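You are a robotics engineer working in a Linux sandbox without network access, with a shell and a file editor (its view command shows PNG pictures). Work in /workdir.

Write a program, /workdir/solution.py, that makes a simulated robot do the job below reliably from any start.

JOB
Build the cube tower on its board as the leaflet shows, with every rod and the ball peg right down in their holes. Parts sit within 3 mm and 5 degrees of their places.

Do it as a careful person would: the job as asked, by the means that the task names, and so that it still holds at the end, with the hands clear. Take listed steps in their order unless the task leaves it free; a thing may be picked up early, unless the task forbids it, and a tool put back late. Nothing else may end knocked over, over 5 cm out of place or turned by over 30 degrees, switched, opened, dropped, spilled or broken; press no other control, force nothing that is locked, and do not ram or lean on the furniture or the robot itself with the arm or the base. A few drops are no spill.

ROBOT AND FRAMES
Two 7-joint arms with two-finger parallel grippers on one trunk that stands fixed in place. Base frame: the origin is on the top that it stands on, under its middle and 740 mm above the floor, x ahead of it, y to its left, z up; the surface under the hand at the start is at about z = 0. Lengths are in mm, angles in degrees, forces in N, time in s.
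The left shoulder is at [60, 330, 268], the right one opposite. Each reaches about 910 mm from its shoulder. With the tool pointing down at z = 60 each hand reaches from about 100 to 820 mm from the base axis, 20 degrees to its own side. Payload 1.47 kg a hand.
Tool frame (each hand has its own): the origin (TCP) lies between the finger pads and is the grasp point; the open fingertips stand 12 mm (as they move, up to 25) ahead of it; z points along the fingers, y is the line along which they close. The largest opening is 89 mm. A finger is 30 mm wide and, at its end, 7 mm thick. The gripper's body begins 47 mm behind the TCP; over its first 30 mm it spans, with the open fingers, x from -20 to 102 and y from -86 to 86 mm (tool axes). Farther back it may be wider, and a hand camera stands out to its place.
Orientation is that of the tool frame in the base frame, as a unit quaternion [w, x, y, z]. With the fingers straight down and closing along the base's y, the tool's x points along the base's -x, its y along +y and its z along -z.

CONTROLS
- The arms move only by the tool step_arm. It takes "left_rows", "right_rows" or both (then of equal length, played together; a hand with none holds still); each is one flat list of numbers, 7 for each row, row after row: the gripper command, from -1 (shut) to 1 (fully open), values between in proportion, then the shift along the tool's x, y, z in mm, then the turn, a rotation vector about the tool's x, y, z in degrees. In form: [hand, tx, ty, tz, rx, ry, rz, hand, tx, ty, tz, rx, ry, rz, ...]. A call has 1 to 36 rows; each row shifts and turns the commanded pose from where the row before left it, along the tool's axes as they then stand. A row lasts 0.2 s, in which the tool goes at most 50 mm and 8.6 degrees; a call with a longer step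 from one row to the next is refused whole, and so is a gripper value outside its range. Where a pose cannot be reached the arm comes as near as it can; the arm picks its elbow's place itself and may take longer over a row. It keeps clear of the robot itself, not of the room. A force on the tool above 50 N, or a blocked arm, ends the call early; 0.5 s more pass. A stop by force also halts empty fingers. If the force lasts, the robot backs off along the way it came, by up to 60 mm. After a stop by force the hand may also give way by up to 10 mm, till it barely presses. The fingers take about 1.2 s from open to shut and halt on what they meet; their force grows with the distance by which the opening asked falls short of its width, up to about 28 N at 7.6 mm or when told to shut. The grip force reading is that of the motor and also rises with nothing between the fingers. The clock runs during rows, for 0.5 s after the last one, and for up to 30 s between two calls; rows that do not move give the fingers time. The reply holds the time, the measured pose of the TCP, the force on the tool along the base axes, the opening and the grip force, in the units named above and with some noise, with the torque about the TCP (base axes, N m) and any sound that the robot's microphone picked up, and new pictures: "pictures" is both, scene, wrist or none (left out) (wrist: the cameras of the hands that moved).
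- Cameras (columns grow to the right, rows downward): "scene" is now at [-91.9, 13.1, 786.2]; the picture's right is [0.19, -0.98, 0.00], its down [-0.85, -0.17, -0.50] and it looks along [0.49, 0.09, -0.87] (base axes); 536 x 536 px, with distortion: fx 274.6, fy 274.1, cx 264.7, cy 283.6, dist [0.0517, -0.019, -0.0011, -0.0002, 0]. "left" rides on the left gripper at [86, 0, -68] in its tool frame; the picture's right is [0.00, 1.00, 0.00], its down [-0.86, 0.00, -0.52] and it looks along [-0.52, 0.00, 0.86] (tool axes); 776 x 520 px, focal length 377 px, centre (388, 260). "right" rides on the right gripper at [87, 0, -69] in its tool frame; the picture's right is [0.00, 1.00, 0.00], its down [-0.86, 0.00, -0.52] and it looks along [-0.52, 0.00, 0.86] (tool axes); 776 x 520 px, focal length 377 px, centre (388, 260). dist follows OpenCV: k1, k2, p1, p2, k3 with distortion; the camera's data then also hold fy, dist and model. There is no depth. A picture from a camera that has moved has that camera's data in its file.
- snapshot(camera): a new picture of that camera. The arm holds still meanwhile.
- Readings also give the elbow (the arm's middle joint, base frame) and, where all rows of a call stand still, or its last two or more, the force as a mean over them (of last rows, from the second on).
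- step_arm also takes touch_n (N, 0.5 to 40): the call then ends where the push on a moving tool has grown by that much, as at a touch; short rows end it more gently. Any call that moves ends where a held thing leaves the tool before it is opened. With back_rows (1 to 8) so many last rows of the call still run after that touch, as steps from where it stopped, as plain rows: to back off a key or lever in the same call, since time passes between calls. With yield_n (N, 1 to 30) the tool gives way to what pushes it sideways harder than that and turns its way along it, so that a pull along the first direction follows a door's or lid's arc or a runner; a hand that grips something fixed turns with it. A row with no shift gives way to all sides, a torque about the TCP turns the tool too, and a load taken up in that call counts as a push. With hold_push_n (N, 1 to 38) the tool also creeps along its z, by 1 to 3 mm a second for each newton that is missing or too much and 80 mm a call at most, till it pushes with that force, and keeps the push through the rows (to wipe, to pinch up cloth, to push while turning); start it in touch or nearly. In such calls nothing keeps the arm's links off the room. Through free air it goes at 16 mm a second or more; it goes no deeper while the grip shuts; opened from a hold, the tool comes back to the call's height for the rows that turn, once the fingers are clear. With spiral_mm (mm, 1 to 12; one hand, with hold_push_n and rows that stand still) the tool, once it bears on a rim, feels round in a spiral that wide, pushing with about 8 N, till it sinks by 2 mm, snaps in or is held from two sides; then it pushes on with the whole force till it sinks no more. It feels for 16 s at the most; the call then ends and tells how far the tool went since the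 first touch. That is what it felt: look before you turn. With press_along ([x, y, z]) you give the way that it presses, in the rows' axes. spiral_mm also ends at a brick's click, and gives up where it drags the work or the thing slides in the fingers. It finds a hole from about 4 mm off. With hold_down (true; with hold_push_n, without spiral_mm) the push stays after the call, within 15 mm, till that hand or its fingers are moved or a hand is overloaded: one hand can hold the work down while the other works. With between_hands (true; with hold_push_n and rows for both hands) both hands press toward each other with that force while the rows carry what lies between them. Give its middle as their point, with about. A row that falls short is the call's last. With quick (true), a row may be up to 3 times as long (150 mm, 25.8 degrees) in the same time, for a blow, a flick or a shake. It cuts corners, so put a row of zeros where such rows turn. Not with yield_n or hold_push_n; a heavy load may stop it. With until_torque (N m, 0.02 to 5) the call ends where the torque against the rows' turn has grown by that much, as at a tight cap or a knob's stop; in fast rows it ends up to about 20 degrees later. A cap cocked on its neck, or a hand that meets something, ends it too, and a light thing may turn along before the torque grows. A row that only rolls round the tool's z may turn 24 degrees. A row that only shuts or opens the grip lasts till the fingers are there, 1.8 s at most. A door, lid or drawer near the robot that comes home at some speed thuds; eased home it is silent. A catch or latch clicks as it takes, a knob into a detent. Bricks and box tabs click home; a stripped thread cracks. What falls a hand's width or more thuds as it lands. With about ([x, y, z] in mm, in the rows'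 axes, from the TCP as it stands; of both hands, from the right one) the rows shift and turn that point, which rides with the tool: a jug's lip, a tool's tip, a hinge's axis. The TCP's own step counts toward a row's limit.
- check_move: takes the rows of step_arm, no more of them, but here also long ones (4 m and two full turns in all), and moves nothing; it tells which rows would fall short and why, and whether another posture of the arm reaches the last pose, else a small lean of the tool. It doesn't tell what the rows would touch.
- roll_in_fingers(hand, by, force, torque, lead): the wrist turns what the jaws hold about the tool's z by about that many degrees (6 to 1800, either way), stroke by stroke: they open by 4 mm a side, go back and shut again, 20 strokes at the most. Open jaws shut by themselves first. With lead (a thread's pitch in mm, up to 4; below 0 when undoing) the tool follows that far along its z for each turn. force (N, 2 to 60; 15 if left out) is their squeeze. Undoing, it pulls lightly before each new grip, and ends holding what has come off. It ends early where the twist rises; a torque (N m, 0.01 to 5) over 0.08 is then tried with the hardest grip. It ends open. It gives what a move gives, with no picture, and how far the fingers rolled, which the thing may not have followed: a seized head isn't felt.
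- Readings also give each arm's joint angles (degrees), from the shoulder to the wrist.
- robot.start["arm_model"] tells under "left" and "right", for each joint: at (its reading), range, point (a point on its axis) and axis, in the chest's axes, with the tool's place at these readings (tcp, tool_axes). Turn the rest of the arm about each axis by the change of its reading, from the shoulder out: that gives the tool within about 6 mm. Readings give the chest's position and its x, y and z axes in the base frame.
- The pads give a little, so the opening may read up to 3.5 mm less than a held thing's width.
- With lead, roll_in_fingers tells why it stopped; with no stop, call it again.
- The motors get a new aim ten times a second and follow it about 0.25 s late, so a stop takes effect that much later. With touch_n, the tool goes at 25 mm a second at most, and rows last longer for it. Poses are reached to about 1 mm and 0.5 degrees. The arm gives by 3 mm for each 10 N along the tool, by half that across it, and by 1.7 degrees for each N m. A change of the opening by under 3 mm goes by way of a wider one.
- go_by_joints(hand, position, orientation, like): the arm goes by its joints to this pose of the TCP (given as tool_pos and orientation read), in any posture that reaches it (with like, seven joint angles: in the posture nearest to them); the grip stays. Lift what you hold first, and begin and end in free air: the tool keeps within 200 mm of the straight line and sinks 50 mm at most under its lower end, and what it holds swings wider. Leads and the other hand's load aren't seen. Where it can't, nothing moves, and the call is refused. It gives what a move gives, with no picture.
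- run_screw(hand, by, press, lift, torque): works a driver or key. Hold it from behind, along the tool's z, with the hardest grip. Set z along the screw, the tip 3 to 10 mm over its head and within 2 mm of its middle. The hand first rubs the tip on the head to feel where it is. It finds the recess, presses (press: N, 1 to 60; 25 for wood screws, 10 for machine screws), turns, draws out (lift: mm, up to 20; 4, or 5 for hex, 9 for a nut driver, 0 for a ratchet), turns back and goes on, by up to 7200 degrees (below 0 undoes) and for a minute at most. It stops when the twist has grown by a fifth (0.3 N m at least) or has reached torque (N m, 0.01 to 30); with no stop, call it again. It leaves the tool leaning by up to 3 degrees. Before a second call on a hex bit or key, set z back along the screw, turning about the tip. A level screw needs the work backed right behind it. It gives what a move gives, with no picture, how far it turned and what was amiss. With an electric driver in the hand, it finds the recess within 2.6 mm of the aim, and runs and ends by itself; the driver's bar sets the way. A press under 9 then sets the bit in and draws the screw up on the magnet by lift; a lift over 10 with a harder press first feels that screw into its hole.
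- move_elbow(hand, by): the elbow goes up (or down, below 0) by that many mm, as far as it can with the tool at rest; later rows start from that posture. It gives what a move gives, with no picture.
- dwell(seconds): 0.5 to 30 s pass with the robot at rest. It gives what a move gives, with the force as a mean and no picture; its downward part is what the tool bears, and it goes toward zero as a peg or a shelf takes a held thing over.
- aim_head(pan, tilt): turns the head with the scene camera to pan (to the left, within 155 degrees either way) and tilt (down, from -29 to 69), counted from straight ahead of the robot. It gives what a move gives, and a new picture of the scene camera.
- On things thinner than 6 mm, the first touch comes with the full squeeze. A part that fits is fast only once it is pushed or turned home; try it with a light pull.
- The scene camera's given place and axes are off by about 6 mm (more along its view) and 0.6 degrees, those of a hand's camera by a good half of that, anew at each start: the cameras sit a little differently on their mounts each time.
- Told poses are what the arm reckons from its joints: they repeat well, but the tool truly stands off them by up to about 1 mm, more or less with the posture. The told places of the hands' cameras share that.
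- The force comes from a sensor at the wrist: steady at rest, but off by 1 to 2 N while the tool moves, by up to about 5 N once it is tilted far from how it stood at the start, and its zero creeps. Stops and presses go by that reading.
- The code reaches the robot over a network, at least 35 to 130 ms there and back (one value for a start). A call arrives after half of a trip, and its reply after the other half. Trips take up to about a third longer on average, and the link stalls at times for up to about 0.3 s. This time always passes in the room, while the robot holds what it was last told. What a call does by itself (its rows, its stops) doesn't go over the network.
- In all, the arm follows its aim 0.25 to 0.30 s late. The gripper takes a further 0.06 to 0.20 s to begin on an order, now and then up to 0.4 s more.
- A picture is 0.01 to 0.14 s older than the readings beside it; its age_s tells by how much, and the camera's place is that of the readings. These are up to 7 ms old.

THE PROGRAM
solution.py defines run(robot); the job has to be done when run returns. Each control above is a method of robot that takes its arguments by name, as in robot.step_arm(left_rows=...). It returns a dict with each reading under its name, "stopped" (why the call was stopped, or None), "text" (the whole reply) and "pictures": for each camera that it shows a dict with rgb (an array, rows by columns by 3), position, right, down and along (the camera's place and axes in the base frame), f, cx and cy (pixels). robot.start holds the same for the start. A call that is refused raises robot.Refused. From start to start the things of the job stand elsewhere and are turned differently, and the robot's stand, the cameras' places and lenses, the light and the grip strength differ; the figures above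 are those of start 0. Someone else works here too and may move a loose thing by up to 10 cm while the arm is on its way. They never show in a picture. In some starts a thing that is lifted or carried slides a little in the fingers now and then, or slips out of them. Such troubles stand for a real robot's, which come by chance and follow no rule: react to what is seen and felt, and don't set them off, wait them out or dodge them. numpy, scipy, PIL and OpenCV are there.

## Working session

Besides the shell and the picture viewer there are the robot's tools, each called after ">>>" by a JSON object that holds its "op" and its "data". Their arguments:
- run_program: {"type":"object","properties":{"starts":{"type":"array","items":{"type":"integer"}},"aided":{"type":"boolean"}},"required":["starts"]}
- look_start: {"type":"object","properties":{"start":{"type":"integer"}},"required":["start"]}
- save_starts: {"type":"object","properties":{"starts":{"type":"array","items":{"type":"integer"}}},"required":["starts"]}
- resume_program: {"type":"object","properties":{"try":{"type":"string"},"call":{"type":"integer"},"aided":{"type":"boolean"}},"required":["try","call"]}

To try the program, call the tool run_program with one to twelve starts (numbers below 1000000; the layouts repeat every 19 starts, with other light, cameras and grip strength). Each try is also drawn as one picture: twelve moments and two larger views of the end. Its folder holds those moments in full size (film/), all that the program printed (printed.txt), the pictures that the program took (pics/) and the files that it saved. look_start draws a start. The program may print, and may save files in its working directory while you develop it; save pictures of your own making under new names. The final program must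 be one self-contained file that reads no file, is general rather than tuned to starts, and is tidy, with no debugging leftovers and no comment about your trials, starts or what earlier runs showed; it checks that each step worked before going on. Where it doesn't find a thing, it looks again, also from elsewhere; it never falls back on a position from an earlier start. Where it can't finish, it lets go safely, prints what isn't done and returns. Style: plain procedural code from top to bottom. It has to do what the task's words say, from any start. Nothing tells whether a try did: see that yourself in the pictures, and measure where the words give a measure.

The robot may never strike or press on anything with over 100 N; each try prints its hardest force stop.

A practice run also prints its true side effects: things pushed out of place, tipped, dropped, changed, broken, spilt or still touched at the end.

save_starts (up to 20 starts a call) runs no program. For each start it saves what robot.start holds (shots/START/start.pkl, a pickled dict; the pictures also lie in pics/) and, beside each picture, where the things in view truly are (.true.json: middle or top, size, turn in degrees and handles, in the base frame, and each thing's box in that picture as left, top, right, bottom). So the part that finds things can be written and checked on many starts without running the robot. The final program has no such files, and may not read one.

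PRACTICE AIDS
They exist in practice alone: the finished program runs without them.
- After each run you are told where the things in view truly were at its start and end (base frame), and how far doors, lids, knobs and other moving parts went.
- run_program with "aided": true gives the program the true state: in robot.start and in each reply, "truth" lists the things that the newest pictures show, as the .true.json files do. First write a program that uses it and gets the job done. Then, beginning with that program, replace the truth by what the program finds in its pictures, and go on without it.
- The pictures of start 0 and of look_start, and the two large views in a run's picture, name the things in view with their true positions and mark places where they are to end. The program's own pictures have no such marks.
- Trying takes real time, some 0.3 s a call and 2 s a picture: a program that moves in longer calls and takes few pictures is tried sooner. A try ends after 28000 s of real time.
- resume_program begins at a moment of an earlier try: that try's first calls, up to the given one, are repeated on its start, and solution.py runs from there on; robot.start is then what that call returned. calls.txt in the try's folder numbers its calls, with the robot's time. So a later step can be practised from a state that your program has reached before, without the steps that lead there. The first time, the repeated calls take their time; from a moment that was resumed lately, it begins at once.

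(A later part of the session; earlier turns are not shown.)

```bash
cd /workdir; cat src/30_arm.py src/40_move.py src/50_view.py
```

```text
# ---------------------------------------------------------------- the arm's joints

def new_arm(start, hand):
    """An arm's joint axes, tool pose and spheres at zero angles, and its running state."""
    model = start["arm_model"][hand]
    chest = np.array(start["chest position"], float)
    tool = pose(chest + model["tcp"])
    tool[:3, :3] = Rotation.from_matrix(np.transpose(model["tool_axes"])).as_matrix()
    arm = SimpleNamespace(axes=unit(np.array(model["axis"], float)), tool=tool,
                          points=chest + model["point"], limits=np.array(model["range"], float))
    links = link_poses(arm, -np.array([model["at"]], float))[0]
    arm.axes = np.array([links[k, :3, :3] @ arm.axes[k] for k in range(7)])
    arm.points = np.array([apply(links[k], arm.points[k]) for k in range(7)])
    arm.tool = links[7] @ tool
    arm.shoulder = arm.points[0]
    arm.balls = arm.shoulder + ARM_BALLS[:, 1:4] * (1, SIDE[hand], 1)
    arm.aim = read_pose(start, hand)
    arm.opening, arm.load = 89.0, None
    arm.mount = inverse(arm.aim) @ told_camera(start["pictures"][hand])
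    arm.camera_fix = np.eye(4)
    return arm


def link_poses(arm, q):
    """How each of the eight links is displaced at these joint angles (N, 7)."""
    links = np.tile(np.eye(4), (len(q), 8, 1, 1))
    for k in range(7):
        step = np.tile(np.eye(4), (len(q), 1, 1))
        step[:, :3, :3] = Rotation.from_rotvec(q[:, k, None] * arm.axes[k], degrees=True).as_matrix()
        step[:, :3, 3] = arm.points[k] - step[:, :3, :3] @ arm.points[k]
        links[:, k + 1] = links[:, k] @ step
    return links


def forward(arm, q):
    """Tool poses and Jacobians (per radian; a radian of turn counts as 150 mm)."""
    links = link_poses(arm, q)
    tools = links[:, 7] @ arm.tool
    axes = np.einsum("nkij,kj->nki", links[:, :7, :3, :3], arm.axes)
    points = np.einsum("nkij,kj->nki", links[:, :7, :3, :3], arm.points) + links[:, :7, :3, 3]
    sweep = np.cross(axes, tools[:, None, :3, 3] - points)
    return tools, np.swapaxes(np.concatenate([sweep, 150 * axes], 2), 1, 2)


def follow(arm, q, goal, free=1.0):
    """Where the joints go, by least motion, as the tool moves to goal; and whether it arrives."""
    q = np.array(q, float)
    for _ in range(60):
        tools, J = forward(arm, q)
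        miss = np.c_[goal[:3, 3] - tools[:, :3, 3], 150 * np.radians(turn_between(tools, goal))]
        arrived = np.linalg.norm(miss, axis=1) < 0.1
        if arrived.all():
            break
        J = J * free
        Jt = np.swapaxes(J, 1, 2)
        step = np.degrees(Jt @ np.linalg.solve(J @ Jt + 4 * np.eye(6), miss[..., None]))[..., 0]
        q += step * np.minimum(1, 10 / (np.abs(step).max(1, keepdims=True) + 1e-9))
    return q, arrived


def postures(arm, goal):
    """Joint angles that reach goal: elbow up, and swung by steps to either side."""
    wrist = apply(goal, (0, 0, -245))
    bearing = heading(wrist - arm.shoulder)
    q = np.array([[bearing * arm.axes[0, 2], -10, 0, 130, 0, 60, 0]])
    upright = forward(arm, q)[0][0]
    q[0, 6] = turn_between(upright, pointing_down((0, 0, 0), heading(np.cross(goal[:3, 1], -UP))))[2]
    q[0, 6] *= -arm.axes[6, 2]
    q, arrived = follow(arm, q, goal, free=np.array([1, 1, 0.05, 1, 1, 1, 1]))
    if not arrived[0]:
        return np.empty((0, 7))
    found = [q]
    q = np.repeat(q, 2, 0)
    way = np.linalg.svd(forward(arm, q)[1])[2][0, -1] * np.array([[1], [-1]])
    for _ in range(6):
        q, arrived = follow(arm, q + 24 * way, goal)
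        found.append(q[arrived])
        slack = np.linalg.svd(forward(arm, q)[1])[2][:, -1]
        way = slack * np.sign((slack * way).sum(1, keepdims=True))
    found = np.vstack(found)
    found[:, ::2] = (found[:, ::2] + 180) % 360 - 180
    return found


def robot_balls(arm, q, opening, load=None):
    """Centres (N, K, 3), radii and link numbers of the spheres of an arm and its hand."""
    hand = hand_balls(opening, load)
    points = np.vstack([arm.balls, apply(arm.tool, hand[:, :3])])
    number = np.r_[ARM_BALLS[:, 0], np.full(len(hand), 7)].astype(int)
    links = link_poses(arm, q)[:, number]
    centres = np.einsum("nkij,kj->nki", links[..., :3, :3], points) + links[..., :3, 3]
    return centres, np.r_[ARM_BALLS[:, 4], hand[:, 3]], number


def arm_gaps(arm, q, opening, blocks):
    """For each posture, the least gap of the arm's links to the room, and of the hand to them."""
    centres, radii, number = robot_balls(arm, q, opening)
    moving, inner, outer = (number > 1) & (number < 7), number < 3, number > 4
    room = gaps(centres[:, moving], radii[moving], blocks).min(1)
    apart = np.linalg.norm(centres[:, inner, None] - centres[:, None, outer], axis=-1)
    return np.minimum(room, (apart - radii[inner, None] - radii[outer]).min((1, 2)) - 8)


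def joint_room(arm, q):
    """How far each posture is from a joint's end, or from a straight wrist or elbow."""
    ends = np.minimum(q - arm.limits[:, 0], arm.limits[:, 1] - q).min(1)
    return np.minimum.reduce([ends - 2, np.abs(q[:, 5]) - 8, q[:, 3] - 35])


def line(start, goal, spacing=20.0):
    """Poses along the straight way from start to goal, both included."""
    length = max(distance(start, goal), 3 * np.linalg.norm(turn_between(start, goal)))
    return [between(start, goal, s) for s in np.linspace(0, 1, int(length / spacing) + 2)]


def trace(arm, q, poses, opening, blocks):
    """Postures q carried along poses: where they end, and how much room they had on the way."""
    steps, arrived = [], np.ones(len(q), bool)
    for T in poses:
        q, there = follow(arm, q, T)
        steps.append(q)
        arrived &= there
    steps = np.vstack(steps)
    room = np.minimum(arm_gaps(arm, steps, opening, blocks), 2 * joint_room(arm, steps))
    return q, np.where(arrived, room.reshape(len(poses), -1).min(0), -1e3)


def best_posture(job, hand, poses, opening, blocks):
    """The roomiest joint angles at the first pose from which the arm can follow the others."""
    arm = job.arm[hand]
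    q = postures(arm, poses[0])
    q = q[joint_room(arm, q) > 0]
    if not len(q):
        return None, np.inf
    room = trace(arm, q, poses, opening, blocks)[1]
    cost = np.maximum(0, 30 - room) + 0.05 * (np.abs(q[:, 2]) + np.abs(q[:, 4]))
    cost[room <= 0] = np.inf
    k = cost.argmin()
    return (q[k], cost[k]) if np.isfinite(cost[k]) else (None, np.inf)


def swing_room(arm, start, end, blocks):
    """The least gap on the way by the joints between two postures."""
    share = np.linspace(0, 1, int(np.abs(end - start).max() / 2.5) + 3)[:, None]
    q = start + (end - start) * share
    tools = forward(arm, q)[0]
    places = tools[:, :3, 3]
    bulge = np.linalg.norm(places - places[0] - share * (places[-1] - places[0]), axis=1).max()
    sag = min(places[0, 2], places[-1, 2]) - places[:, 2].min()
    hand = hand_gaps(tools, arm.opening, blocks, arm.load)
    spare = (hand - np.minimum(hand[[0, -1]].min(0) - 1, 12)).min()
    return min(spare, arm_gaps(arm, q, arm.opening, blocks).min(), 170 - bulge, 40 - sag)


def way_up(arm, start, posture, height, blocks):
    """A free straight way up to this height, slanting if need be: the pose and posture at its top."""
    rise = max(0, height - start[2, 3])
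    near = hand_gaps(start[None], arm.opening, blocks, arm.load)[0]
    room_now = trace(arm, posture[None], [start], arm.opening, blocks)[1][0]
    for slant in np.vstack([0 * UP, 0.5 * ring(8)])[:9 if rise > 30 else 1]:
        poses = line(start, shifted(start, rise * (UP + slant)))
        room = hand_gaps(np.array(poses), arm.opening, blocks, arm.load)
        if (room >= np.minimum(near - 1, 0)).all() and room[-1, 1:].min() >= 8:
            top, arm_room = trace(arm, posture[None], poses, arm.opening, blocks)
            if arm_room[0] >= min(0, room_now - 2):
                return SimpleNamespace(T=poses[-1], posture=top[0], room=min(0, arm_room[0]))
    return None


def plan_way(job, hand, goal, posture):
    """A way to goal: up as far as needed, across by the joints, and down; or None."""
    arm, blocks = job.arm[hand], obstacles(job, hand)
    random, tops, ends = np.random.default_rng(0), [], []
    for height in max(arm.aim[2, 3], goal[2, 3]) + np.array([-400, -60, 0, 25, 55, 90, 140, 200]):
        top = way_up(arm, arm.aim, joints(job, hand), height, blocks)
        end = way_up(arm, goal, posture, height, blocks)
        if top and end and swing_room(arm, top.posture, end.posture, blocks) >= top.room - 2:
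            return top.T, [end.posture]
        tops += [top] * bool(top)
        ends += [end] * bool(end)
    for spread, _ in product((8, 16, 30) if tops and ends else (), range(80)):
        top, end = (found[-1 - random.integers(min(len(found), 4))] for found in (tops, ends))
        via = (top.posture + end.posture) / 2 + random.normal(0, spread, 7)
        if joint_room(arm, via[None])[0] > 0 and swing_room(arm, top.posture, via, blocks) >= top.room - 2 \
                and swing_room(arm, via, end.posture, blocks) >= -2:
            return top.T, [via, end.posture]
    return None


# ---------------------------------------------------------------- moving

def read_pose(reading, hand):
    w, x, y, z = reading[hand + "_orientation"]
    return pose(reading[hand + "_tool_pos"], Rotation.from_quat([x, y, z, w]).as_rotvec(degrees=True))


def tool_pose(job, hand):
    return read_pose(job.reading, hand)


def joints(job, hand):
    return np.array(job.reading[hand + "_joint angles"], float)


def opening_now(job, hand):
    return job.reading[hand + "_opening"]


def force(job, hand):
    return np.array(job.reading[hand + "_force"], float)


def after_move(job, hand, start, goal):
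    """Keeps track of the commanded pose. True if a touch ended the move; other stops raise."""
    arm, reached = job.arm[hand], tool_pose(job, hand)
    stop = job.reading["stopped"] or ""
    if arm.load is not None and opening_now(job, hand) < WIDTH[arm.load.kind] - 5:
        stop = "the %s slipped out of the fingers" % NAMES[arm.load.kind]
    if "as much as was asked" in stop:
        way = goal[:3, 3] - start[:3, 3]
        arm.aim = between(start, goal, (reached[:3, 3] - start[:3, 3]) @ way / (way @ way))
        return True
    if stop or any("out of reach" in key for key in job.reading):
        arm.aim = reached
        raise Trouble(stop or "the %s arm fell short" % hand)
    arm.aim = goal
    return False


def glide(job, hand, goal, pace=25.0, **options):
    """Moves straight to goal, by pace mm a row. True if a touch ended the move early."""
    arm = job.arm[hand]
    start, grip = arm.aim, arm.opening / 44.5 - 1
    count = int(np.ceil(max(distance(start, goal) / pace,
                            np.linalg.norm(turn_between(start, goal)) / 7, 1)))
    poses = [between(start, goal, k / count) for k in range(count + 1)] + [goal]
    for first in range(0, count + 1, 36):
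        piece = poses[first:first + 37]
        rows = []
        for here, there in zip(piece, piece[1:]):
            step = inverse(here) @ there
            rows += [grip, *step[:3, 3], *turn_between(np.eye(4), step)]
        job.reading = job.robot.step_arm(**{hand + "_rows": [float(v) for v in rows]}, **options)
        if after_move(job, hand, piece[0], piece[-1]):
            return True
    return False


def set_grip(job, hand, opening):
    arm = job.arm[hand]
    if opening != arm.opening:
        arm.opening = opening
        glide(job, hand, arm.aim)


def swing(job, hand, posture):
    """Goes by the joints to this posture."""
    arm = job.arm[hand]
    goal = forward(arm, posture[None])[0][0]
    x, y, z, w = Rotation.from_matrix(goal[:3, :3]).as_quat()
    try:
        job.reading = job.robot.go_by_joints(
            hand=hand, position=goal[:3, 3].tolist(), like=posture.tolist(),
            orientation=[float(v) for v in (w, x, y, z)])
    except job.robot.Refused as refusal:
        raise Trouble(str(refusal))
    after_move(job, hand, arm.aim, goal)


def travel(job, hand, goal, posture):
    """Takes the hand round all obstacles to goal, where it stands in this posture."""
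    arm = job.arm[hand]
    way = plan_way(job, hand, goal, posture)
    if way is None:
        raise Trouble("no free way for the %s hand" % hand)
    top, stops = way
    if distance(arm.aim, top) > 1:
        glide(job, hand, top)
    for stop in stops:
        swing(job, hand, stop)
    if distance(arm.aim, goal) > 0.5:
        glide(job, hand, goal)


def go_to_any(job, hand, goals):
    """Takes the hand to the first of these poses that it can reach with room to spare."""
    arm, blocks = job.arm[hand], obstacles(job, hand)
    choices = []
    for rank, goal in enumerate(goals):
        if hand_gaps(goal[None], arm.opening, blocks, arm.load).min() < 10:
            continue
        posture, cost = best_posture(job, hand, [goal], arm.opening, blocks)
        if posture is not None:
            choices.append((cost + 3 * rank, rank, posture))
            if cost < 8:
                break
    for _, rank, posture in sorted(choices, key=lambda choice: choice[:2]):
        if plan_way(job, hand, goals[rank], posture) is not None:
            travel(job, hand, goals[rank], posture)
            return True
    return False


def park(job, hand):
    """Puts a hand high on its own side, out of the other's way."""
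    side = SIDE[hand]
    y = side * 290 if job.board is None else min(job.board.T[1, 3] + side * 430, job.wall - 170)
    goals = [pointing_down((x, y - side * inward, 340), yaw)
             for inward in (0, 50) for x in (350, 420) for yaw in (0, -side * 60)]
    if min(distance(job.arm[hand].aim, goal) for goal in goals) > 5:
        if not go_to_any(job, hand, goals):
            raise Trouble("the %s hand cannot get out of the way" % hand)


def take_turn(job, hand):
    """Clears the table for this hand."""
    if job.busy != hand:
        park(job, HANDS[1 - HANDS.index(hand)])
        job.busy = hand


# ---------------------------------------------------------------- pictures

def told_camera(picture):
    T = pose(picture["position"])
    axes = np.transpose([picture["right"], picture["down"], picture["along"]])
    T[:3, :3] = Rotation.from_matrix(axes).as_matrix()
    return T


def table_colour(rgb):
    """The colour of the table, as the common tone of the light, nearly grey pixels."""
    logs = np.log(rgb[::4, ::4].reshape(-1, 3) + 6.0)
    grey = logs[(np.abs(logs[:, 0] - logs[:, 1]) < 0.25) & (logs[:, 1] - logs[:, 2] < 0.3)]
    grey = grey if len(grey) > 100 else logs
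    return np.exp(np.median(grey[grey[:, 1] >= np.percentile(grey[:, 1], 40)], 0))


def new_view(picture, fix=np.eye(4), tool=None, opening=None):
    """A picture with its camera, its colours relative to the table's, and the fingers' cover."""
    rgb = cv2.GaussianBlur(picture["rgb"].astype(np.float32), (0, 0), 0.6)
    view = SimpleNamespace(
        told=told_camera(picture), tool=tool, raw=picture, opening=opening,
        rgb=((rgb + 6) / table_colour(rgb)).astype(np.float32),
        focal=np.array([picture["f"], picture.get("fy", picture["f"])]),
        centre=np.array([picture["cx"], picture["cy"]]) - 0.5, lens=picture.get("dist"))
    view.T = view.told @ fix
    view.clear = np.ones(rgb.shape[:2], np.float32)
    if tool is not None:
        for fingers in finger_balls(opening).reshape(-1, 2, 4).transpose(1, 0, 2):
            levels = np.unique(fingers[:, 2])
            for low, high in zip(levels, levels[1:]):
                balls = fingers[(fingers[:, 2] >= low) & (fingers[:, 2] <= high)]
                corners = balls[:, None, :3] + balls[:, None, 3:] * CORNERS
                cover(view.clear, project(view, apply(tool, corners.reshape(-1, 3))), 0)
    return view


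def cover(mask, pixels, value):
    """Paints the convex hull of these pixels."""
    hull = cv2.convexHull(np.clip(pixels, -4000, 4000).astype(np.float32))
    cv2.fillConvexPoly(mask, np.int32(hull * 8), value, shift=3)


def project(view, points):
    local = (np.asarray(points, float) - view.T[:3, 3]) @ view.T[:3, :3]
    flat = local[..., :2] / np.maximum(local[..., 2:], 1.0)
    if view.lens is not None:
        k1, k2, p1, p2, k3 = view.lens
        x, y = flat[..., 0], flat[..., 1]
        r = np.minimum(x * x + y * y, 2.5)
        gain = 1 + r * (k1 + r * (k2 + r * k3))
        flat = np.stack([x * gain + 2 * p1 * x * y + p2 * (r + 2 * x * x),
                         y * gain + 2 * p2 * x * y + p1 * (r + 2 * y * y)], -1)
    return flat * view.focal + view.centre


def on_plane(view, pixels, height):
    """Where the rays through these pixels of a hand camera meet the plane at this height."""
    flat = (np.asarray(pixels, float) - view.centre) / view.focal
    rays = np.concatenate([flat, np.ones_like(flat[..., :1])], -1) @ view.T[:3, :3].T
    return view.T[:3, 3] + rays * (height - view.T[2, 3]) / np.minimum(rays[..., 2:], -0.05)


def sample(image, pixels, outside=0.0):
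    """The image's values at these pixels (any shape by 2)."""
    flat = np.asarray(pixels, np.float32).reshape(-1, 2)
    padded = np.zeros((len(flat) // 1024 + 1, 1024, 2), np.float32)
    padded.reshape(-1, 2)[:len(flat)] = np.clip(flat, -9999, 9999)
    values = cv2.remap(image, padded, None, cv2.INTER_LINEAR, borderValue=[outside] * 3)
    depth = image.shape[2:]
    return values.reshape(-1, *depth)[:len(flat)].reshape(pixels.shape[:-1] + depth)


def plane_grid(xs, ys, height):
    return np.stack(np.meshgrid(xs, ys, [height], indexing="ij"), -1)[:, :, 0]


def above(values, level, width):
    """A soft test: 0 well below level, 1 well above."""
    return np.clip((values - level) / width + 0.5, 0, 1)


def looks(view, name):
    """How much each pixel looks like wood, red, brown, yellow, a hole or a line: from 0 to 1."""
    if not hasattr(view, "looks"):
        logs = np.log(cv2.GaussianBlur(view.rgb, (0, 0), 0.7))
        warm, golden, light = logs[..., 0] - logs[..., 1], logs[..., 1] - logs[..., 2], logs[..., 1]
        red = above(warm - 0.5 * golden, 0.33, 0.1) * above(warm, 1.3 * golden, 0.1)
        brown = above(-light, 0.75, 0.2) * above(warm, 0.08, 0.06) * above(warm, golden - 0.05, 0.06)
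        groove = cv2.morphologyEx(view.rgb.mean(2), cv2.MORPH_BLACKHAT, np.ones((5, 5)))
        view.looks = {
            "wood": above(golden, 0.14, 0.08) * above(golden, warm, 0.1) * above(-golden, -0.75, 0.1),
            "yellow": above(golden, 0.75, 0.15) * above(light, -1.3, 0.2),
            "red": red, "brown": brown * (1 - red), "hole": above(-light, 1.0, 0.5),
            "line": above(cv2.dilate(groove, np.ones((3, 3))), 0.06, 0.08)}
    return view.looks["brown" if name == "cube" else name]


def hand_view(job, hand):
    """The newest picture of a hand's camera; takes one unless the last move brought it."""
    arm = job.arm[hand]
    reply = job.reading if hand in job.reading["pictures"] else job.robot.snapshot(camera=hand)
    return new_view(reply["pictures"][hand], arm.camera_fix, tool_pose(job, hand),
                    opening_now(job, hand))


def viewpoint(job, hand, point, reach, yaw, lean):
    """The tool pose that has point at this distance, in the free upper part of the picture."""
    T = pointing_down((0, 0, 0), yaw, lean)
    return shifted(T, np.asarray(point) - apply(T @ job.arm[hand].mount, (0, -0.2 * reach, reach)))
```

```bash
cd /workdir; cat src/52_edges.py src/55_match.py src/57_things.py
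```

```text
# ---------------------------------------------------------------- fitting shapes to edges

def tube_edges(start, end, radius, eye, spacing=3.0):
    """The two outlines of a round bar, as points and directions."""
    start, end = np.array(start, float), np.array(end, float)
    points = np.linspace(start, end, max(2, int(np.linalg.norm(end - start) / spacing) + 1))
    along = np.tile(unit(end - start), (len(points), 1))
    out = radius * unit(np.cross(along, eye - points))
    return [(points + out, along), (points - out, along)]


def round_edge(middle, axis, radius, count=16):
    first = unit(np.cross(axis, (0.6, 0.7, 0.2)))
    out = ring(count)[:, :2] @ [first, np.cross(axis, first)]
    return [(middle + radius * out, np.cross(axis, out))]


def box_edges(middle, half, eye, rounding=1.0, spacing=4.0):
    """The edges of a box with rounded corners that face the eye."""
    edges, axes, half = [], np.eye(3), np.array(half, float)
    for k, a, b in product(range(3), (-1, 1), (-1, 1)):
        faces = a * axes[k - 1], b * axes[k - 2]
        corner = middle + (faces[0] + faces[1]) * (half - rounding)
        facing = [face @ (eye - corner) > rounding for face in faces]
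        if any(facing):
            ends = corner + np.outer((-1, 1), axes[k]) * (half[k] - 3)
            sides = tube_edges(*ends, rounding, eye, spacing)
            points, along = max(sides, key=lambda side: (side[0][0] - ends[0]) @ sum(faces))
            if all(facing):
                points = np.linspace(*ends, len(points)) + 0.7 * rounding * sum(faces)
            edges.append((points, along))
    return edges


def hole_edges(mouths, eye):
    """The rims of holes, whose mouths lie on faces toward +z or -z, where they face the eye."""
    edges = []
    for mouth in mouths:
        axis = UP * np.sign(mouth[2])
        if unit(eye - mouth) @ axis > 0.45:
            edges += round_edge(mouth - CHAMFER * axis, axis, HOLE_RADIUS)
    return edges


def outline(kind, eye):
    """The edges of a thing that face the eye, all in the thing's own frame."""
    if kind in CUBES:
        places = np.outer(CUBES[kind], (1, 0, 0))
        edges = hole_edges(copies(places, np.outer((-1, 1), UP * CUBE_HALF)), eye)
        for place in places:
            edges += box_edges(place, [CUBE_HALF] * 3, eye)
        for first, second in zip(places, places[1:]):
            edges += tube_edges(first + (17, 0, 0), second - (17, 0, 0), ROD_RADIUS, eye)
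    elif kind == "rod":
        end = UP * np.sign(eye[2]) * ROD_HALF
        edges = tube_edges(UP * (2 - ROD_HALF), UP * (ROD_HALF - 2), ROD_RADIUS, eye, 4)
        edges += round_edge(end, UP, ROD_RADIUS - CHAMFER / 2, 28)
        [(points, along)] = round_edge(-end * (1 - CHAMFER / ROD_HALF), UP, ROD_RADIUS - 0.3)
        facing = (points * (1, 1, 0)) @ (eye + end) > 0
        edges.append((points[facing], along[facing]))
    elif kind == "peg":
        share = BALL_RADIUS / np.linalg.norm(eye)
        edges = round_edge(eye * share ** 2, unit(eye), BALL_RADIUS * np.sqrt(1 - share ** 2), 36)
        for points, along in tube_edges(-13 * UP, UP * (2 - PEG_REACH), ROD_RADIUS, eye):
            beside = np.linalg.norm(np.cross(points, unit(eye - points)), axis=1) > BALL_RADIUS + 1
            edges.append((points[beside], along[beside]))
    elif kind == "board":
        edges = hole_edges(BOARD_HOLES, eye) + box_edges(np.zeros(3), BOARD_HALF, eye, spacing=12)
    else:
        edges = box_edges(np.zeros(3), RACK_HALF, eye)
    return [np.vstack(column) for column in zip(*edges)]


def hidden(points, eye, blocks, margin=0.8):
    """Which points lie behind one of these blocks."""
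    behind = np.zeros(len(points), bool)
    for T, half, rounding, _ in blocks:
        start, way = (points - T[:3, 3]) @ T[:3, :3], (eye - points) @ T[:3, :3] + 1e-9
        size = np.maximum(half + rounding + margin, 0)
        cuts = np.array([(-size - start) / way, (size - start) / way])
        behind |= np.maximum(cuts.min(0).max(1), 0) < np.minimum(cuts.max(0).min(1), 1)
    return behind


def seek_edges(view, item, reach, blocks=()):
    """For the visible outline of a thing, the strongest edge within reach (mm) across it."""
    eye = view.T[:3, 3]
    points, along = outline(item.kind, apply(inverse(item.T), eye))
    placed = apply(item.T, points)
    own = blocks_of(item) if item.kind in CUBES else []
    free = ~(hidden(placed, eye, own, -1.6) | hidden(placed, eye, blocks))
    pixels = project(view, placed)
    shown = free & (sample(view.clear, pixels) > 0.99)
    points, pixels = points[shown], pixels[shown]
    tangents = unit(project(view, apply(item.T, points + along[shown])) - pixels)
    normals = tangents[:, ::-1] * (1, -1)
    scale = view.focal[0] / max(distance(view.T, item.T), 60)
    width = max(reach * scale, 2.0)
    across = np.arange(-int(2 * width) - 3, int(2 * width) + 4) / 2
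    grid = (pixels[:, None, None] + normals[:, None, None] * across[:, None, None]
            + tangents[:, None, None] * np.array([-1, 0, 1])[:, None])
    colours = sample(view.rgb, grid, outside=np.nan).mean(2) @ CONTRAST
    steps = np.nan_to_num(np.linalg.norm(colours[:, 4:] - colours[:, :-4], axis=2))
    steps *= sample(view.clear, grid[:, 2:-2, 1]) > 0.5
    before, here, after = steps[:, :-2], steps[:, 1:-1], steps[:, 2:]
    worth = np.sqrt(here) * (here >= before) * (here > after) / (1 + (across[3:-3] / width) ** 2)
    best = np.arange(len(points)), worth.argmax(1)
    curve = np.minimum(before[best] - 2 * here[best] + after[best], -1e-6)
    offset = across[3:-3][best[1]] + np.clip((before[best] - after[best]) / curve / 4, -0.3, 0.3)
    found = (worth[best] > 0) & (here[best] > 0.035)
    return SimpleNamespace(
        view=view, points=points[found], normals=normals[found], scale=scale, shown=len(points),
        pixels=(pixels + normals * offset[:, None])[found], share=shown.sum() / max(free.sum(), 1))


def misses(edges, T):
    """How many pixels each found edge lies off the outline of the thing at T."""
    return ((project(edges.view, apply(T, edges.points)) - edges.pixels) * edges.normals).sum(1)


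def forgiving(values, scale):
    """Residuals whose squares grow only slowly beyond scale."""
    return np.sign(values) * np.sqrt(np.log1p((values / scale) ** 2))


def refine(item, views, spread, reach=5.0, blocks=(), axes=np.eye(4)):
    """A thing moved onto its edges; spread (3 shifts, 3 turns, along axes) is how far it may be off.

    The result also tells the share of its outline that is in view, and how much of that fits.
    """
    frame = shifted(axes, item.T[:3, 3] - axes[:3, 3])
    start, spread, change = inverse(frame) @ item.T, np.array(spread, float), np.zeros(6)

    def moved(values):
        return frame @ pose(*np.reshape(values * spread, (2, 3))) @ start

    item = thing(item.kind, item.T)
    for width in (reach, reach / 2, reach / 3, 1.0, 0.8):
        found = [seek_edges(view, item, width, blocks) for view in views]

        def residuals(values):
            return np.concatenate([values] + [forgiving(misses(edges, moved(values)),
                                                        max(0.6, width * edges.scale / 3))
                                              for edges in found])

        change = least_squares(residuals, change, method="lm", xtol=1e-3, ftol=1e-3).x
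        item.T = moved(change)
    fitting = sum((np.abs(misses(edges, item.T)) < max(0.8, 0.45 * edges.scale)).sum() for edges in found)
    item.support = fitting / max(sum(edges.shown for edges in found), 12)
    item.share = max(edges.share for edges in found)
    return item


# ---------------------------------------------------------------- finding patterns

def patch(half_x, half_y, height, hollow=None, spacing=2.0):
    """Points that fill a level rectangle; with hollow, only a border this wide."""
    points = plane_grid(*(np.linspace(-half, half, int(2 * half / spacing) + 1)
                          for half in (half_x, half_y)), height).reshape(-1, 3)
    if hollow is None:
        return points
    return points[(np.abs(points[:, :2]) >= (half_x - hollow, half_y - hollow)).any(1)]


def copies(points, places):
    return (np.asarray(places, float)[:, None] + points).reshape(-1, 3)


def match(views, area, step, yaws, layers):
    """Scores a pattern at each yaw and place in an area (x from, x to, y from, y to).

    A layer of the pattern is a look, points at one height, and the weight of their mean.
    """
    xs, ys = np.arange(area[0], area[1], step), np.arange(area[2], area[3], step)
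    scores = np.zeros((len(yaws), len(xs), len(ys)), np.float32)
    for name, points, weight in layers:
        reach = int(np.linalg.norm(points[:, :2], axis=1).max() / step) + 1
        wider = [axis[0] + step * np.arange(-reach, len(axis) + reach) for axis in (xs, ys)]
        grid, total, count = plane_grid(*wider, points[0, 2]), 0, 1e-3
        for view in views:
            pixels = project(view, grid)
            trust = sample(view.clear, pixels) * unit(view.T[:3, 3] - grid)[..., 2] ** 4
            total, count = total + trust * sample(looks(view, name), pixels), count + trust
        flat = np.float32(total / count)
        for score, yaw in zip(scores, yaws):
            cells = np.round(apply(pose(turn=(0, 0, yaw)), points)[:, :2] / step).astype(int)
            kernel = np.zeros((2 * reach + 1, 2 * reach + 1), np.float32)
            np.add.at(kernel, tuple(cells.T + reach), weight / len(points))
            score += cv2.filter2D(flat, -1, kernel)[reach:-reach, reach:-reach]
    return SimpleNamespace(scores=scores, xs=xs, ys=ys, yaws=yaws)


def around(point, reach):
    return point[0] - reach, point[0] + reach, point[1] - reach, point[1] + reach


def peaks(found, least, apart=20.0, most=12):
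    """The best places of a match, as (score, pose on the table), best first."""
    best, yaw = found.scores.max(0), found.scores.argmax(0)
    results = []
    while best.max() > least and len(results) < most:
        i, j = np.unravel_index(best.argmax(), best.shape)
        place = pose((found.xs[i], found.ys[j], 0), (0, 0, found.yaws[yaw[i, j]]))
        results.append((float(best[i, j]), place))
        best[np.hypot(found.xs[:, None] - found.xs[i], found.ys - found.ys[j]) < apart] = -np.inf
    return results


def find_board(view):
    layers = [("wood", patch(85, 85, 20), 1), ("wood", patch(118, 118, 20, hollow=22), -1)]
    for _, T in peaks(match([view], (150, 650, -400, 400), 4, np.arange(-45, 45, 5), layers), 0.6):
        return thing("board", shifted(T, UP * BOARD_HALF[2]))
    return None


def calibrate(board, views):
    """From pictures of the board's holes: the board, and how the camera sits on its mount."""
    holes = BOARD_HOLES + (0, 0, 9)
    layers = [("hole", copies(3 * ring(8), holes), 1), ("hole", copies(9 * ring(12), holes), -1)]
    yaws = heading(board.T[:3, 0]) + np.arange(-8, 8.1, 1)
    sightings = []
    for view in views:
        view.T = view.told
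        for _, T in peaks(match([view], around(board.T[:2, 3], 40), 1, yaws, layers), 0.4, most=1):
            seen = refine(thing("board", shifted(T, UP * 10)), [view], [3, 3, 3, 1, 1, 1], 3)
            if seen.support > 0.6:
                sightings.append(seek_edges(view, seen, 1.0))
                start = shifted(T, UP * 10)
    if len(sightings) < 3:
        return None, None

    def parts(values):
        return pose(3.5 * values[:3], 0.4 * values[3:6]), start @ pose((*values[6:8], 0), (0, 0, values[8]))

    def residuals(values, scale):
        fix, T = parts(values)
        for edges in sightings:
            edges.view.T = edges.view.told @ fix
        return np.concatenate([values[:6] * 4] + [forgiving(misses(edges, T), scale) for edges in sightings])

    values = np.zeros(9)
    for scale in (6.0, 1.0):
        values = least_squares(residuals, values, args=(scale,), method="lm").x
    residuals(values, 1.0)
    fix, T = parts(values)
    calibrate.debug = [np.std(misses(e, T)).round(2) for e in sightings]
    return thing("board", T), fix


def find_leaflet(views, board):
    """The leaflet, by the thin lines of its grid."""
    layers = [("line", patch(202, 0, 0) + apply(SHEET, (0, row, 0)), 0.125) for row in LEAFLET_ROWS]
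    for row in np.linspace(20, 256, 8):
        layers.append(("line", apply(SHEET, [(u, row, 0) for u in LEAFLET_COLUMNS]), 0.0625))
    x, y = board.T[:2, 3]
    found = peaks(match(views, (x + 120, x + 400, y - 300, y + 300), 2.5,
                        np.arange(-105, -74.9, 1), layers), 0.3, 30, 2)
    find_leaflet.debug = [(round(s, 2), T[:2, 3].round(), round(heading(T[:3, 0]))) for s, T in found]
    return thing("leaflet", found[0][1]) if found else None


def find_wall(views):
    """The y of the dark line where the table meets the wall on the left, or None."""
    ys, found = np.arange(380, 900, 3.0), []
    for view in views:
        pixels = project(view, plane_grid(np.arange(100, 740, 6.0), ys, 0))
        light = np.log(sample(view.rgb, pixels, outside=1.0).mean(2))
        shown = sample(view.clear, pixels) > 0.99
        groove = np.minimum(light[:, :-16], light[:, 16:]) - light[:, 8:-8]
        groove = (np.clip(groove, 0, 0.3) * (shown[:, :-16] & shown[:, 16:])).mean(0)
        found.append((groove.max(), ys[8 + groove.argmax()]))
    find_wall.debug = found
    strength, y = max(found, default=(0, None))
    return y if strength > 0.09 else None


# ---------------------------------------------------------------- finding the loose things

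LEVEL = [5, 5, 0.7, 0.01, 0.01, 6]  # how far a thing that rests level may be off


def lacking(job, kind):
    held = [arm.load for arm in job.arm.values() if arm.load is not None]
    return KIT[kind] - sum(item.kind == kind for item in job.things + job.built + held)


def loose(job, kind):
    return [item for item in job.things if item.kind == kind]


def known(items, item):
    return any(other is item for other in items)


def forget(job, item):
    """Drops a thing, and the rods that stood in it, from what is known."""
    job.things = [other for other in job.things
                  if other is not item and getattr(other, "rack", None) is not item]


def mask_leaflet(job, view):
    """Takes the leaflet, whose drawings have the parts' colours, out of a view."""
    for leaflet in loose(job, "leaflet"):
        sheet = patch(LEAFLET_WIDTH / 2, LEAFLET_HEIGHT / 2, 0, spacing=20)
        sheet = apply(leaflet.T @ SHEET, sheet + (0, LEAFLET_HEIGHT / 2, 0))
        ahead = sheet[(sheet - view.T[:3, 3]) @ view.T[:3, 2] > 40]
        if len(ahead) > 2:
            cover(view.clear, project(view, ahead), 0)
    return view


def screens(job, item):
    """What may hide a thing: the things near it, what the hands hold, the arms' feet, the mast."""
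    blocks = [block(pose(arm.shoulder * (1, 1, 0)), (0, 0, 260), 48) for arm in job.arm.values()]
    blocks.append(block(pose(), (0, 0, 260), 48))
    held = [thing(arm.load.kind, tool_pose(job, hand) @ arm.load.T)
            for hand, arm in job.arm.items() if arm.load is not None]
    for other in job.things + job.built + held:
        if other is not item and other.kind != "leaflet" and distance(other.T, item.T) < 260 \
                and other.T[2, 3] > item.T[2, 3] - (45 if item.kind in ("rod", "peg") else 3):
            blocks += blocks_of(other)
    return blocks


def is_new(job, item):
    """Whether a thing would be clear of the table and of all known things, but for their holes."""
    if item.kind == "rack":
        points = patch(RACK_HALF[0] - 10, RACK_HALF[1] - 10, 0, spacing=15)
    else:
        points = balls_of(item.kind)[:1 if item.kind == "peg" else None, :3]
    points = apply(item.T, points)
    if item.kind == "rod" and abs(item.T[2, 2]) > 0.9:
        points = points[points[:, 2] > item.T[2, 3] - 6]
    blocks = [one for other in job.things + job.built for one in blocks_of(other)
              if not (item.kind in CUBES and other.kind == "rod" and known(job.built, other))]
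    return points[:, 2].min() > 2 and gaps(points[None], 0, blocks).min() > 0


def best_fit(job, item, views, reach):
    """A thing refined in the views that show it best: near, whole and from above."""
    def worth(view):
        ray = view.T[:3, 3] - item.T[:3, 3]
        points = apply(item.T, outline(item.kind, apply(inverse(item.T), view.T[:3, 3]))[0][::5])
        return sample(view.clear, project(view, points)).mean() ** 3 * ray[2] ** 2 / (ray @ ray) ** 1.5

    spread = [5, 5, 1, 0.01, 0.01, 0.01] if item.kind == "peg" else LEVEL
    fits = [refine(item, [view], spread, reach, screens(job, item))
            for view in sorted(views, key=worth)[-2:]]
    return max(fits, key=lambda fit: fit.support * min(fit.share + 0.2, 1))


def guesses(job, kind, views, area):
    """Rough poses at which the pictures have the colours of such a thing."""
    if kind == "rack":
        layers = [("wood", patch(63, 37, 20, spacing=3), 1),
                  ("wood", patch(80, 54, 10, hollow=9, spacing=3), -0.7)]
        found = peaks(match(views, area, 3, np.arange(0, 180, 6), layers), 0.35, 40, 10)
        return [shifted(T, UP * RACK_HALF[2]) for _, T in found]
    if kind == "peg":
        found = peaks(match(views, area, 2, [0], [("yellow", 7 * ring(10) + 32 * UP, 1)]), 0.3, 25, 4)
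        racks = [(rack, hole) for rack in loose(job, "rack") for hole in RACK_HOLES]
        homes = [rack.T @ pose(hole + UP * (PEG_REACH - RACK_DEPTH)) for rack, hole in racks]
        return [next((home for home in homes if distance(home, shifted(T, UP * 38)) < 12),
                     shifted(T, UP * PEG_REACH)) for _, T in found]
    places = np.outer(CUBES[kind], (1, 0, 0))
    layers = [(kind, copies(patch(12, 12, height, hollow=3), places), 0.5) for height in (2, 27)]
    layers.append((kind, copies(patch(21, 21, 14, hollow=3), places), -0.4))
    yaws = np.arange(0, 90, 10) if kind == "cube" else np.arange(0, 180, 4)
    return [shifted(T, UP * CUBE_HALF) for _, T in peaks(match(views, area, 2.5, yaws, layers), 0.42, 20, 10)]


def find(job, kind, views, area):
    """Adds the things of this kind that the views show in an area and that are not yet known."""
    hopes = [thing(kind, T) for T in guesses(job, kind, views, area)]
    fits = [best_fit(job, item, views, 6) for item in hopes if is_new(job, item)]
    find.debug = [(f.T[:3, 3].round(1), round(heading(f.T[:3, 0]), 1), round(f.support, 2), round(f.share, 2)) for f in fits]
    for fit in sorted(fits, key=lambda fit: -fit.support):
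        if fit.support > 0.55 and fit.share > 0.6 and is_new(job, fit) and lacking(job, kind):
            job.things.append(fit)


def rod_shows(job, rod, view):
    """Whether a rod stands in its rack's hole; None where the view cannot tell."""
    mouth, top = (apply(rod.T, 2.5 * ring(8) + UP * height) for height in (-13, ROD_HALF))
    both, eye = np.vstack([mouth, top]), view.T[:3, 3]
    above_rack = [item for item in screens(job, rod) if item[0] is not rod.rack.T]
    if sample(view.clear, project(view, both)).min() < 1 or unit(eye - top[0])[2] < 0.7 \
            or hidden(both + UP, eye, above_rack).any():
        return None
    wood = sample(view.rgb, project(view, apply(rod.T, 14 * ring(16) - 12 * UP)))
    votes = (np.median(sample(view.rgb, project(view, mouth))[:, 1]) > 0.4 * np.median(wood[:, 1]),
             sample(looks(view, "wood"), project(view, top)).mean() < 0.4,
             refine(rod, [view], [0.5, 0.5, 0.5, 1, 1, 0.01], 2, screens(job, rod)).support > 0.38)
    return sum(votes) >= 2


def count_rods(job, rack, views):
    """Brings the rods of a rack up to date with its pose and with what the views show."""
    for index, hole in enumerate(RACK_HOLES):
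        known = [rod for rod in loose(job, "rod") if rod.rack is rack and rod.hole == index]
        rod = known[0] if known else thing("rod", None, rack=rack, hole=index)
        rod.T = rack.T @ pose(hole + UP * (ROD_HALF - RACK_DEPTH))
        if any(distance(peg.T, rod.T) < 15 for peg in loose(job, "peg")):
            forget(job, rod)
            continue
        if known or lacking(job, "rod"):
            nearest = sorted(views, key=lambda view: distance(view.T, rod.T))
            answers = (rod_shows(job, rod, view) for view in nearest)
            there = next((answer for answer in answers if answer is not None), None)
            if there and not known:
                job.things.append(rod)
            elif there is not None and not there:
                forget(job, rod)


def take_stock(job, views, area):
    """Looks for all that is lacking in these views."""
    for kind in ("rack", "red", "brown", "cube", "peg"):
        if lacking(job, kind):
            find(job, kind, views, area)
    for rack in loose(job, "rack"):
        count_rods(job, rack, views)


def update(job, view, point):
    """Checks the things round point against a close view, and finds again those that have moved."""
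    for item in list(job.things):
        if item.kind in KIT and item.kind != "rod" and np.linalg.norm(item.T[:2, 3] - point[:2]) < 170:
            fit = best_fit(job, item, [view], 4)
            if fit.share > 0.35 and fit.support > 0.55:
                item.T, item.view = fit.T, view
            elif fit.share > 0.6 and fit.support < 0.4:
                forget(job, item)
    take_stock(job, [view], around(point, 220))
```

```bash
cd /workdir; cat src/58_fallen.py src/60_start.py
```

```text
# ---------------------------------------------------------------- finding a part that has fallen

ANY_WAY = [4, 4, 4, 6, 6, 6]  # how far a rough guess of a fallen part may be off


def plain_edges(job, view):
    """A mask that is 0 along the edges of the board and the racks, and 1 elsewhere."""
    mask = np.ones_like(view.clear)
    for item in [job.board] + loose(job, "rack"):
        half = blocks_of(item)[0][1]
        for points, _ in box_edges(np.zeros(3), half, apply(inverse(item.T), view.T[:3, 3])):
            pixels = np.clip(project(view, apply(item.T, points)), -4000, 4000)
            cv2.polylines(mask, [np.int32(pixels)], False, 0, 6)
    return mask


def bar_middles(view, radius, mask):
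    """How much each pixel lies midway between two straight edges, at this distance from both."""
    colours = np.float32(cv2.GaussianBlur(view.rgb, (0, 0), 0.7) @ CONTRAST)
    slopes = [cv2.Sobel(colours, -1, *order, scale=1 / 8) for order in ((1, 0), (0, 1))]
    size, best = view.clear.shape[::-1], 0
    for x, y, _ in ring(24)[:12]:
        stroke = np.zeros((15, 15), np.float32)
        cv2.line(stroke, np.int32(np.round([7 + 7 * y, 7 - 7 * x])), np.int32(np.round([7 - 7 * y, 7 + 7 * x])), 1)
        slope = cv2.filter2D(slopes[0] * float(x) + slopes[1] * float(y), -1, stroke / stroke.sum())
        edge = cv2.dilate(mask * above(np.linalg.norm(slope, axis=2), 0.018, 0.02), np.ones((2, 2)))
        sides = [cv2.warpAffine(edge, np.array([[1, 0, r * x], [0, 1, r * y]]), size) for r in (radius, -radius)]
        best = np.maximum(best, np.minimum(*sides))
    return best


def votes(job, kind, views, grid):
    """How much the views show, at each point of a grid, a piece of such a part that is not known."""
    total, count = 0, 0.6
    blocks = [one for item in job.things + job.built if item.kind in WIDTH for one in blocks_of(item)]
    blocks += [block(pose(arm.shoulder * (1, 1, 0)), (55, 55, 10)) for arm in job.arm.values()]
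    for view in views:
        scale = view.focal[0] / ((grid[..., 0, :].mean((0, 1)) - view.T[:3, 3]) @ view.T[:3, 2] - 15)
        if kind == "rod":
            likeness = bar_middles(view, ROD_RADIUS * scale, plain_edges(job, view))
        else:
            likeness = cv2.GaussianBlur(looks(view, "yellow" if kind == "peg" else kind), (0, 0), 8 * scale)
        unknown = view.clear.copy()
        for T, half, rounding, _ in blocks:
            cover(unknown, project(view, apply(T, CORNERS * (half + rounding + 1))), 0)
        pixels = project(view, grid)
        trust = sample(unknown, pixels)
        total, count = total + trust * sample(likeness, pixels), count + trust
    return total / count


def lying(middle, axis, along):
    """The pose with this middle whose axis number along (x or z) points so, and whose y is level."""
    level = unit(np.cross(UP, axis) + (0, 1e-6, 0))
    T = pose(middle)
    T[:3, :3] = np.transpose([axis, level, np.cross(axis, level)] if along == 0
                             else [np.cross(level, axis), level, axis])
    return T


def rough_poses(job, kind, views, point, reach):
    """Poses near point, in any attitude, at which the views may show such a part; best first."""
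    step = np.array([2.0, 2.0, 3.0]) * (1 if kind == "rod" else 1.5)
    corner = np.array([point[0] - reach, point[1] - reach, 5 if kind == "rod" else 13])
    top = max([40] + [item.T[2, 3] for item in job.built if distance(item.T, pose(point)) < reach + 150]) + 45
    size = ((2 * reach, 2 * reach, top) / step).astype(int)
    grid = corner + np.moveaxis(np.indices(size), 0, -1) * step
    volume = np.pad(votes(job, kind, views, grid) - 0.0004 * grid[..., 2], 1)
    marks = np.linspace(-18, 18, 7) if kind == "rod" else np.array(CUBES.get(kind, [0.0]))
    first = 0 if kind == "rod" else marks[0]
    axes = np.vstack([UP] + [ring(36 if kind == "rod" else 90) * np.cos(tilt) + UP * np.sin(tilt)
                             for tilt in np.radians(np.arange(-40, 41, 10))])[:None if len(marks) > 1 else 1]
    anchors = np.column_stack(np.unravel_index(np.argsort(-volume, axis=None)[:3000], volume.shape))
    scores = np.zeros((len(anchors), len(axes)))
    for mark in marks - first:
        cells = np.clip(anchors[:, None] + np.round(mark * axes / step).astype(int), 0, size + 1)
        scores += volume[tuple(np.moveaxis(cells, -1, 0))] / len(marks)
    scores += 0.02 * (np.abs(axes[:, 2]) % 1 < 0.01)
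    axes, scores = axes[scores.argmax(1)], scores.max(1)
    middles = corner + (anchors - 1) * step - first * axes
    poses = []
    while scores.max() > 0.25 and len(poses) < (10 if kind == "rod" else 4):
        k = scores.argmax()
        poses.append(lying(middles[k], axes[k], 0 if len(marks) in (2, 3) else 2))
        scores[np.linalg.norm(middles - middles[k], axis=1) < 12] = 0
    return poses


def resting_poses(job, kind, T):
    """Poses near T in which a part would rest level: on the table, on a thing or in a hole."""
    floors, poses, middle = [0.0], [], T[:3, 3]
    reach = PEG_REACH if kind == "peg" else ROD_HALF
    for item in job.things + job.built:
        if item.kind in CUBES or item.kind in ("board", "rack"):
            floors += [place[2, 3] + half[2] for place, half, _, _ in blocks_of(item)
                       if (np.abs(apply(inverse(place), middle)) < half)[:2].all()]
            depth = RACK_DEPTH if item.kind == "rack" else HOLE_DEPTH
            poses += [pose(hole + UP * (reach - depth)) for hole in holes_of(item)
                      if kind not in CUBES and np.linalg.norm((hole - middle)[:2]) < 6]
    for floor in floors:
        foot = np.array([*middle[:2], floor])
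        if kind in CUBES:
            poses += [pose(foot + UP * CUBE_HALF, UP * (heading(T[:3, 0]) + yaw))
                      for yaw in ((0, 30, 60) if kind == "cube" else (0,))]
        elif kind == "rod" and abs(T[2, 2]) < 0.9:
            poses.append(lying(foot + UP * ROD_RADIUS, unit(T[:3, 2] * (1, 1, 0)), 2))
        else:
            poses.append(pose(foot + UP * reach))
        if kind == "peg":
            poses += [lying(foot + UP * BALL_RADIUS, unit(axis + 0.25 * UP), 2) for axis in ring(18)]
    return [place for place in poses if abs(place[2, 3] - middle[2]) < (25 if kind == "rod" else 9)]


def askew_poses(kind, T):
    """The ways in which a part may be turned that a rough pose leaves open."""
    if kind == "peg":
        return [T] + [lying(T[:3, 3], unit(axis + UP), 2) for axis in ring(8)]
    turn = {"rod": (0, 0, 0), "cube": UP}.get(kind, (1, 0, 0))
    return [T @ pose(turn=np.multiply(turn, angle)) for angle in (0, 30, -30)[:1 if kind == "rod" else 3]]


def turn_to_holes(job, item, views):
    """Turns a link's or cube's pose by a quarter if that puts its holes on the faces that have them."""
    def darkness(T):
        values = []
        for view, x, side in product(views, CUBES[item.kind], (-1, 1)):
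            mouth = np.array([x, 0, side * CUBE_HALF])
            points = apply(T, mouth + np.vstack([2.5 * ring(12), 10 * ring(12)]))
            eye, pixels = view.T[:3, 3], project(view, points)
            facing = unit(eye - points[0]) @ T[:3, 2] * side
            blocks = screens(job, item) + blocks_of(thing(item.kind, T))
            if facing > 0.4 and sample(view.clear, pixels).min() > 0.99 \
                    and not hidden(points[:12] + 2 * side * T[:3, 2], eye, blocks).any():
                inner, outer = np.log(np.median(sample(view.rgb, pixels)[:, 0].reshape(2, 12), 1))
                values.append(facing * np.clip(outer - inner - 0.3, -0.3, 0.3))
        return sum(values)

    turns = [(0, 0, 0), (90, 0, 0), (0, 90, 0)][:3 if item.kind == "cube" else 2]
    item.T = max((item.T @ pose(turn=turn) for turn in turns), key=darkness)


def fit_fallen(job, item, views, level):
    """A part fitted to several views, resting level or askew; its support is that of the two best."""
    blocks = screens(job, item)
    fit = refine(item, views, LEVEL if level else ANY_WAY, 5, blocks)
    if item.kind in CUBES:
        turn_to_holes(job, fit, views)
    singles = [refine(fit, [view], [0.6] * 6, 2, blocks) for view in views]
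    fit.support = np.mean(sorted([0] + [one.support * min(1, one.share + 0.4) for one in singles])[-2:])
    fit.support -= 0 if level else 0.1
    fit.askew = not level
    return fit


def find_fallen(job, kind, views, point, reach=170.0):
    """Adds a part of this kind that several views show near point, however it lies."""
    fits = []
    for rough in rough_poses(job, kind, views, point, reach):
        for poses, level in ((resting_poses(job, kind, rough), True), (askew_poses(kind, rough), False)):
            fits += [fit_fallen(job, thing(kind, T), views, level) for T in poses]
    fits = [fit for fit in fits if is_new(job, fit)]
    find_fallen.debug = fits
    best = max(fits, key=lambda fit: fit.support, default=None)
    if best is not None and best.support > 0.55:
        job.things.append(best)
# ---------------------------------------------------------------- getting to know the table

def look(job, hand, goals):
    """A picture from the first of these tool poses that the hand can get to: none, or one."""
    take_turn(job, hand)
    return [mask_leaflet(job, hand_view(job, hand))] if go_to_any(job, hand, goals) else []


def bearing(job, hand, point):
    """The yaw at which the wrist is in the middle of its range, with the hand over point."""
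    return heading(np.asarray(point) - job.arm[hand].shoulder)


def look_down(job, hand, point, reach=380.0, turn=0.0):
    """A picture of the table round this point, from above."""
    ahead = bearing(job, hand, point) + turn
    return look(job, hand, [viewpoint(job, hand, point, reach, ahead + by, lean)
                            for lean in (-6, 6) for by in (0, 50, -50, 100, -100)])


def locate_board(job):
    """Finds the board roughly with the scene camera, turning the head if need be."""
    for pan in (None, 0, 25, -25):
        reply = job.reading if pan is None else job.robot.aim_head(pan=pan, tilt=58)
        view = new_view(reply["pictures"]["scene"])
        job.board = find_board(view)
        if job.board is not None:
            return view
    raise Trouble("the board is not to be seen")


def locate_wall(job):
    """Looks for the wall while the left arm is over the board, where it does not hide it."""
    for pan in (None, 30, 55):
        reply = (job.robot.snapshot(camera="scene") if pan is None
                 else job.robot.aim_head(pan=pan, tilt=50))
        wall = find_wall([new_view(reply["pictures"]["scene"])])
        if wall is not None:
            job.wall = wall - 10
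            return


def learn_camera(job, hand):
    """Measures the board, and how the hand's camera sits, in pictures from several sides."""
    middle, views = job.board.T[:3, 3], []
    ahead = bearing(job, hand, middle)
    for more in (0, 40):
        for turn, height, back in ((-100, 190, 0), (0, 110, 0), (100, 190, 0), (0, 220, 50)):
            views += look(job, hand, [
                pointing_down(middle + UP * (height + more + up), ahead + turn * share) @ pose((-back, 0, 0))
                for up in (0, 60) for share in (1, 0.6)])
        board, fix = calibrate(job.board, views)
        if board is not None:
            job.arm[hand].camera_fix, job.board.T = fix, board.T
            return
    raise Trouble("the %s camera does not make out the board's holes" % hand)


def locate_leaflet(job, hand):
    views = []
    for aside in (0, 150, -150):
        point = job.board.T[:3, 3] + (300, aside, 60)
        views += look(job, hand, [viewpoint(job, hand, point, 440, 180 + by * SIDE[hand], lean)
                                  for lean in (20, 10) for by in (10, 30, 50)])
        leaflet = find_leaflet(views, job.board)
        if leaflet is not None:
            job.things.append(leaflet)
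            job.unseen = job.unseen[:1]
            return


def table_area(job):
    x, y = job.board.T[:2, 3]
    return max(x - 380, 10), x + 440, y - 590, y + 590


def survey(job, hand, turn=0.0, reach=380.0):
    """Pictures of this hand's side of the table."""
    x, y = job.board.T[:2, 3]
    views = []
    for ahead, aside in ((-120, 150), (-120, 400), (130, 400), (130, 150)):
        views += look_down(job, hand, (x + ahead, y + SIDE[hand] * aside, 0), reach, turn)
    return views


def all_found(job):
    return not any(lacking(job, kind) for kind in KIT)


def search(job, point=None):
    """Looks for what is lacking: round point first, then all over, from more and more sides."""
    if point is not None:
        hand = job.busy
        for reach, turn in ((300, 0), (330, 90), (330, -90)):
            if not all_found(job):
                take_stock(job, look_down(job, hand, point * (1, 1, 0), reach, turn), around(point, 300))
    for reach, turn in ((380, 0), (330, 70), (330, -70)):
        for hand in sorted(HANDS, key=lambda hand: hand != job.busy):
            if not all_found(job):
                take_stock(job, survey(job, hand, turn, reach), table_area(job))


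def learn_table(job):
    view = locate_board(job)
    centres, radii, _ = robot_balls(job.arm["left"], joints(job, "left")[None], 89.0)
    job.wall = max((find_wall([view]) or 465) - 10, (centres[0, :, 1] + radii).max() + 11)
    x, y = job.board.T[:2, 3]
    job.things.append(job.board)
    job.unseen = [block(pose(), (3000, 3000, 60)), block(pose((x + 350, y, 0)), (150, 400, 135)),
                  block(pose((x + 400, y, 0)), (125, 400, 265))]
    learn_camera(job, "left")
    locate_wall(job)
    locate_leaflet(job, "left")
    views = survey(job, "left")
    job.wall = (find_wall(views) or job.wall + 6) - 6
    learn_camera(job, "right")
    take_stock(job, views + survey(job, "right"), table_area(job))
    search(job)
    job.unseen = job.unseen[1:]
```

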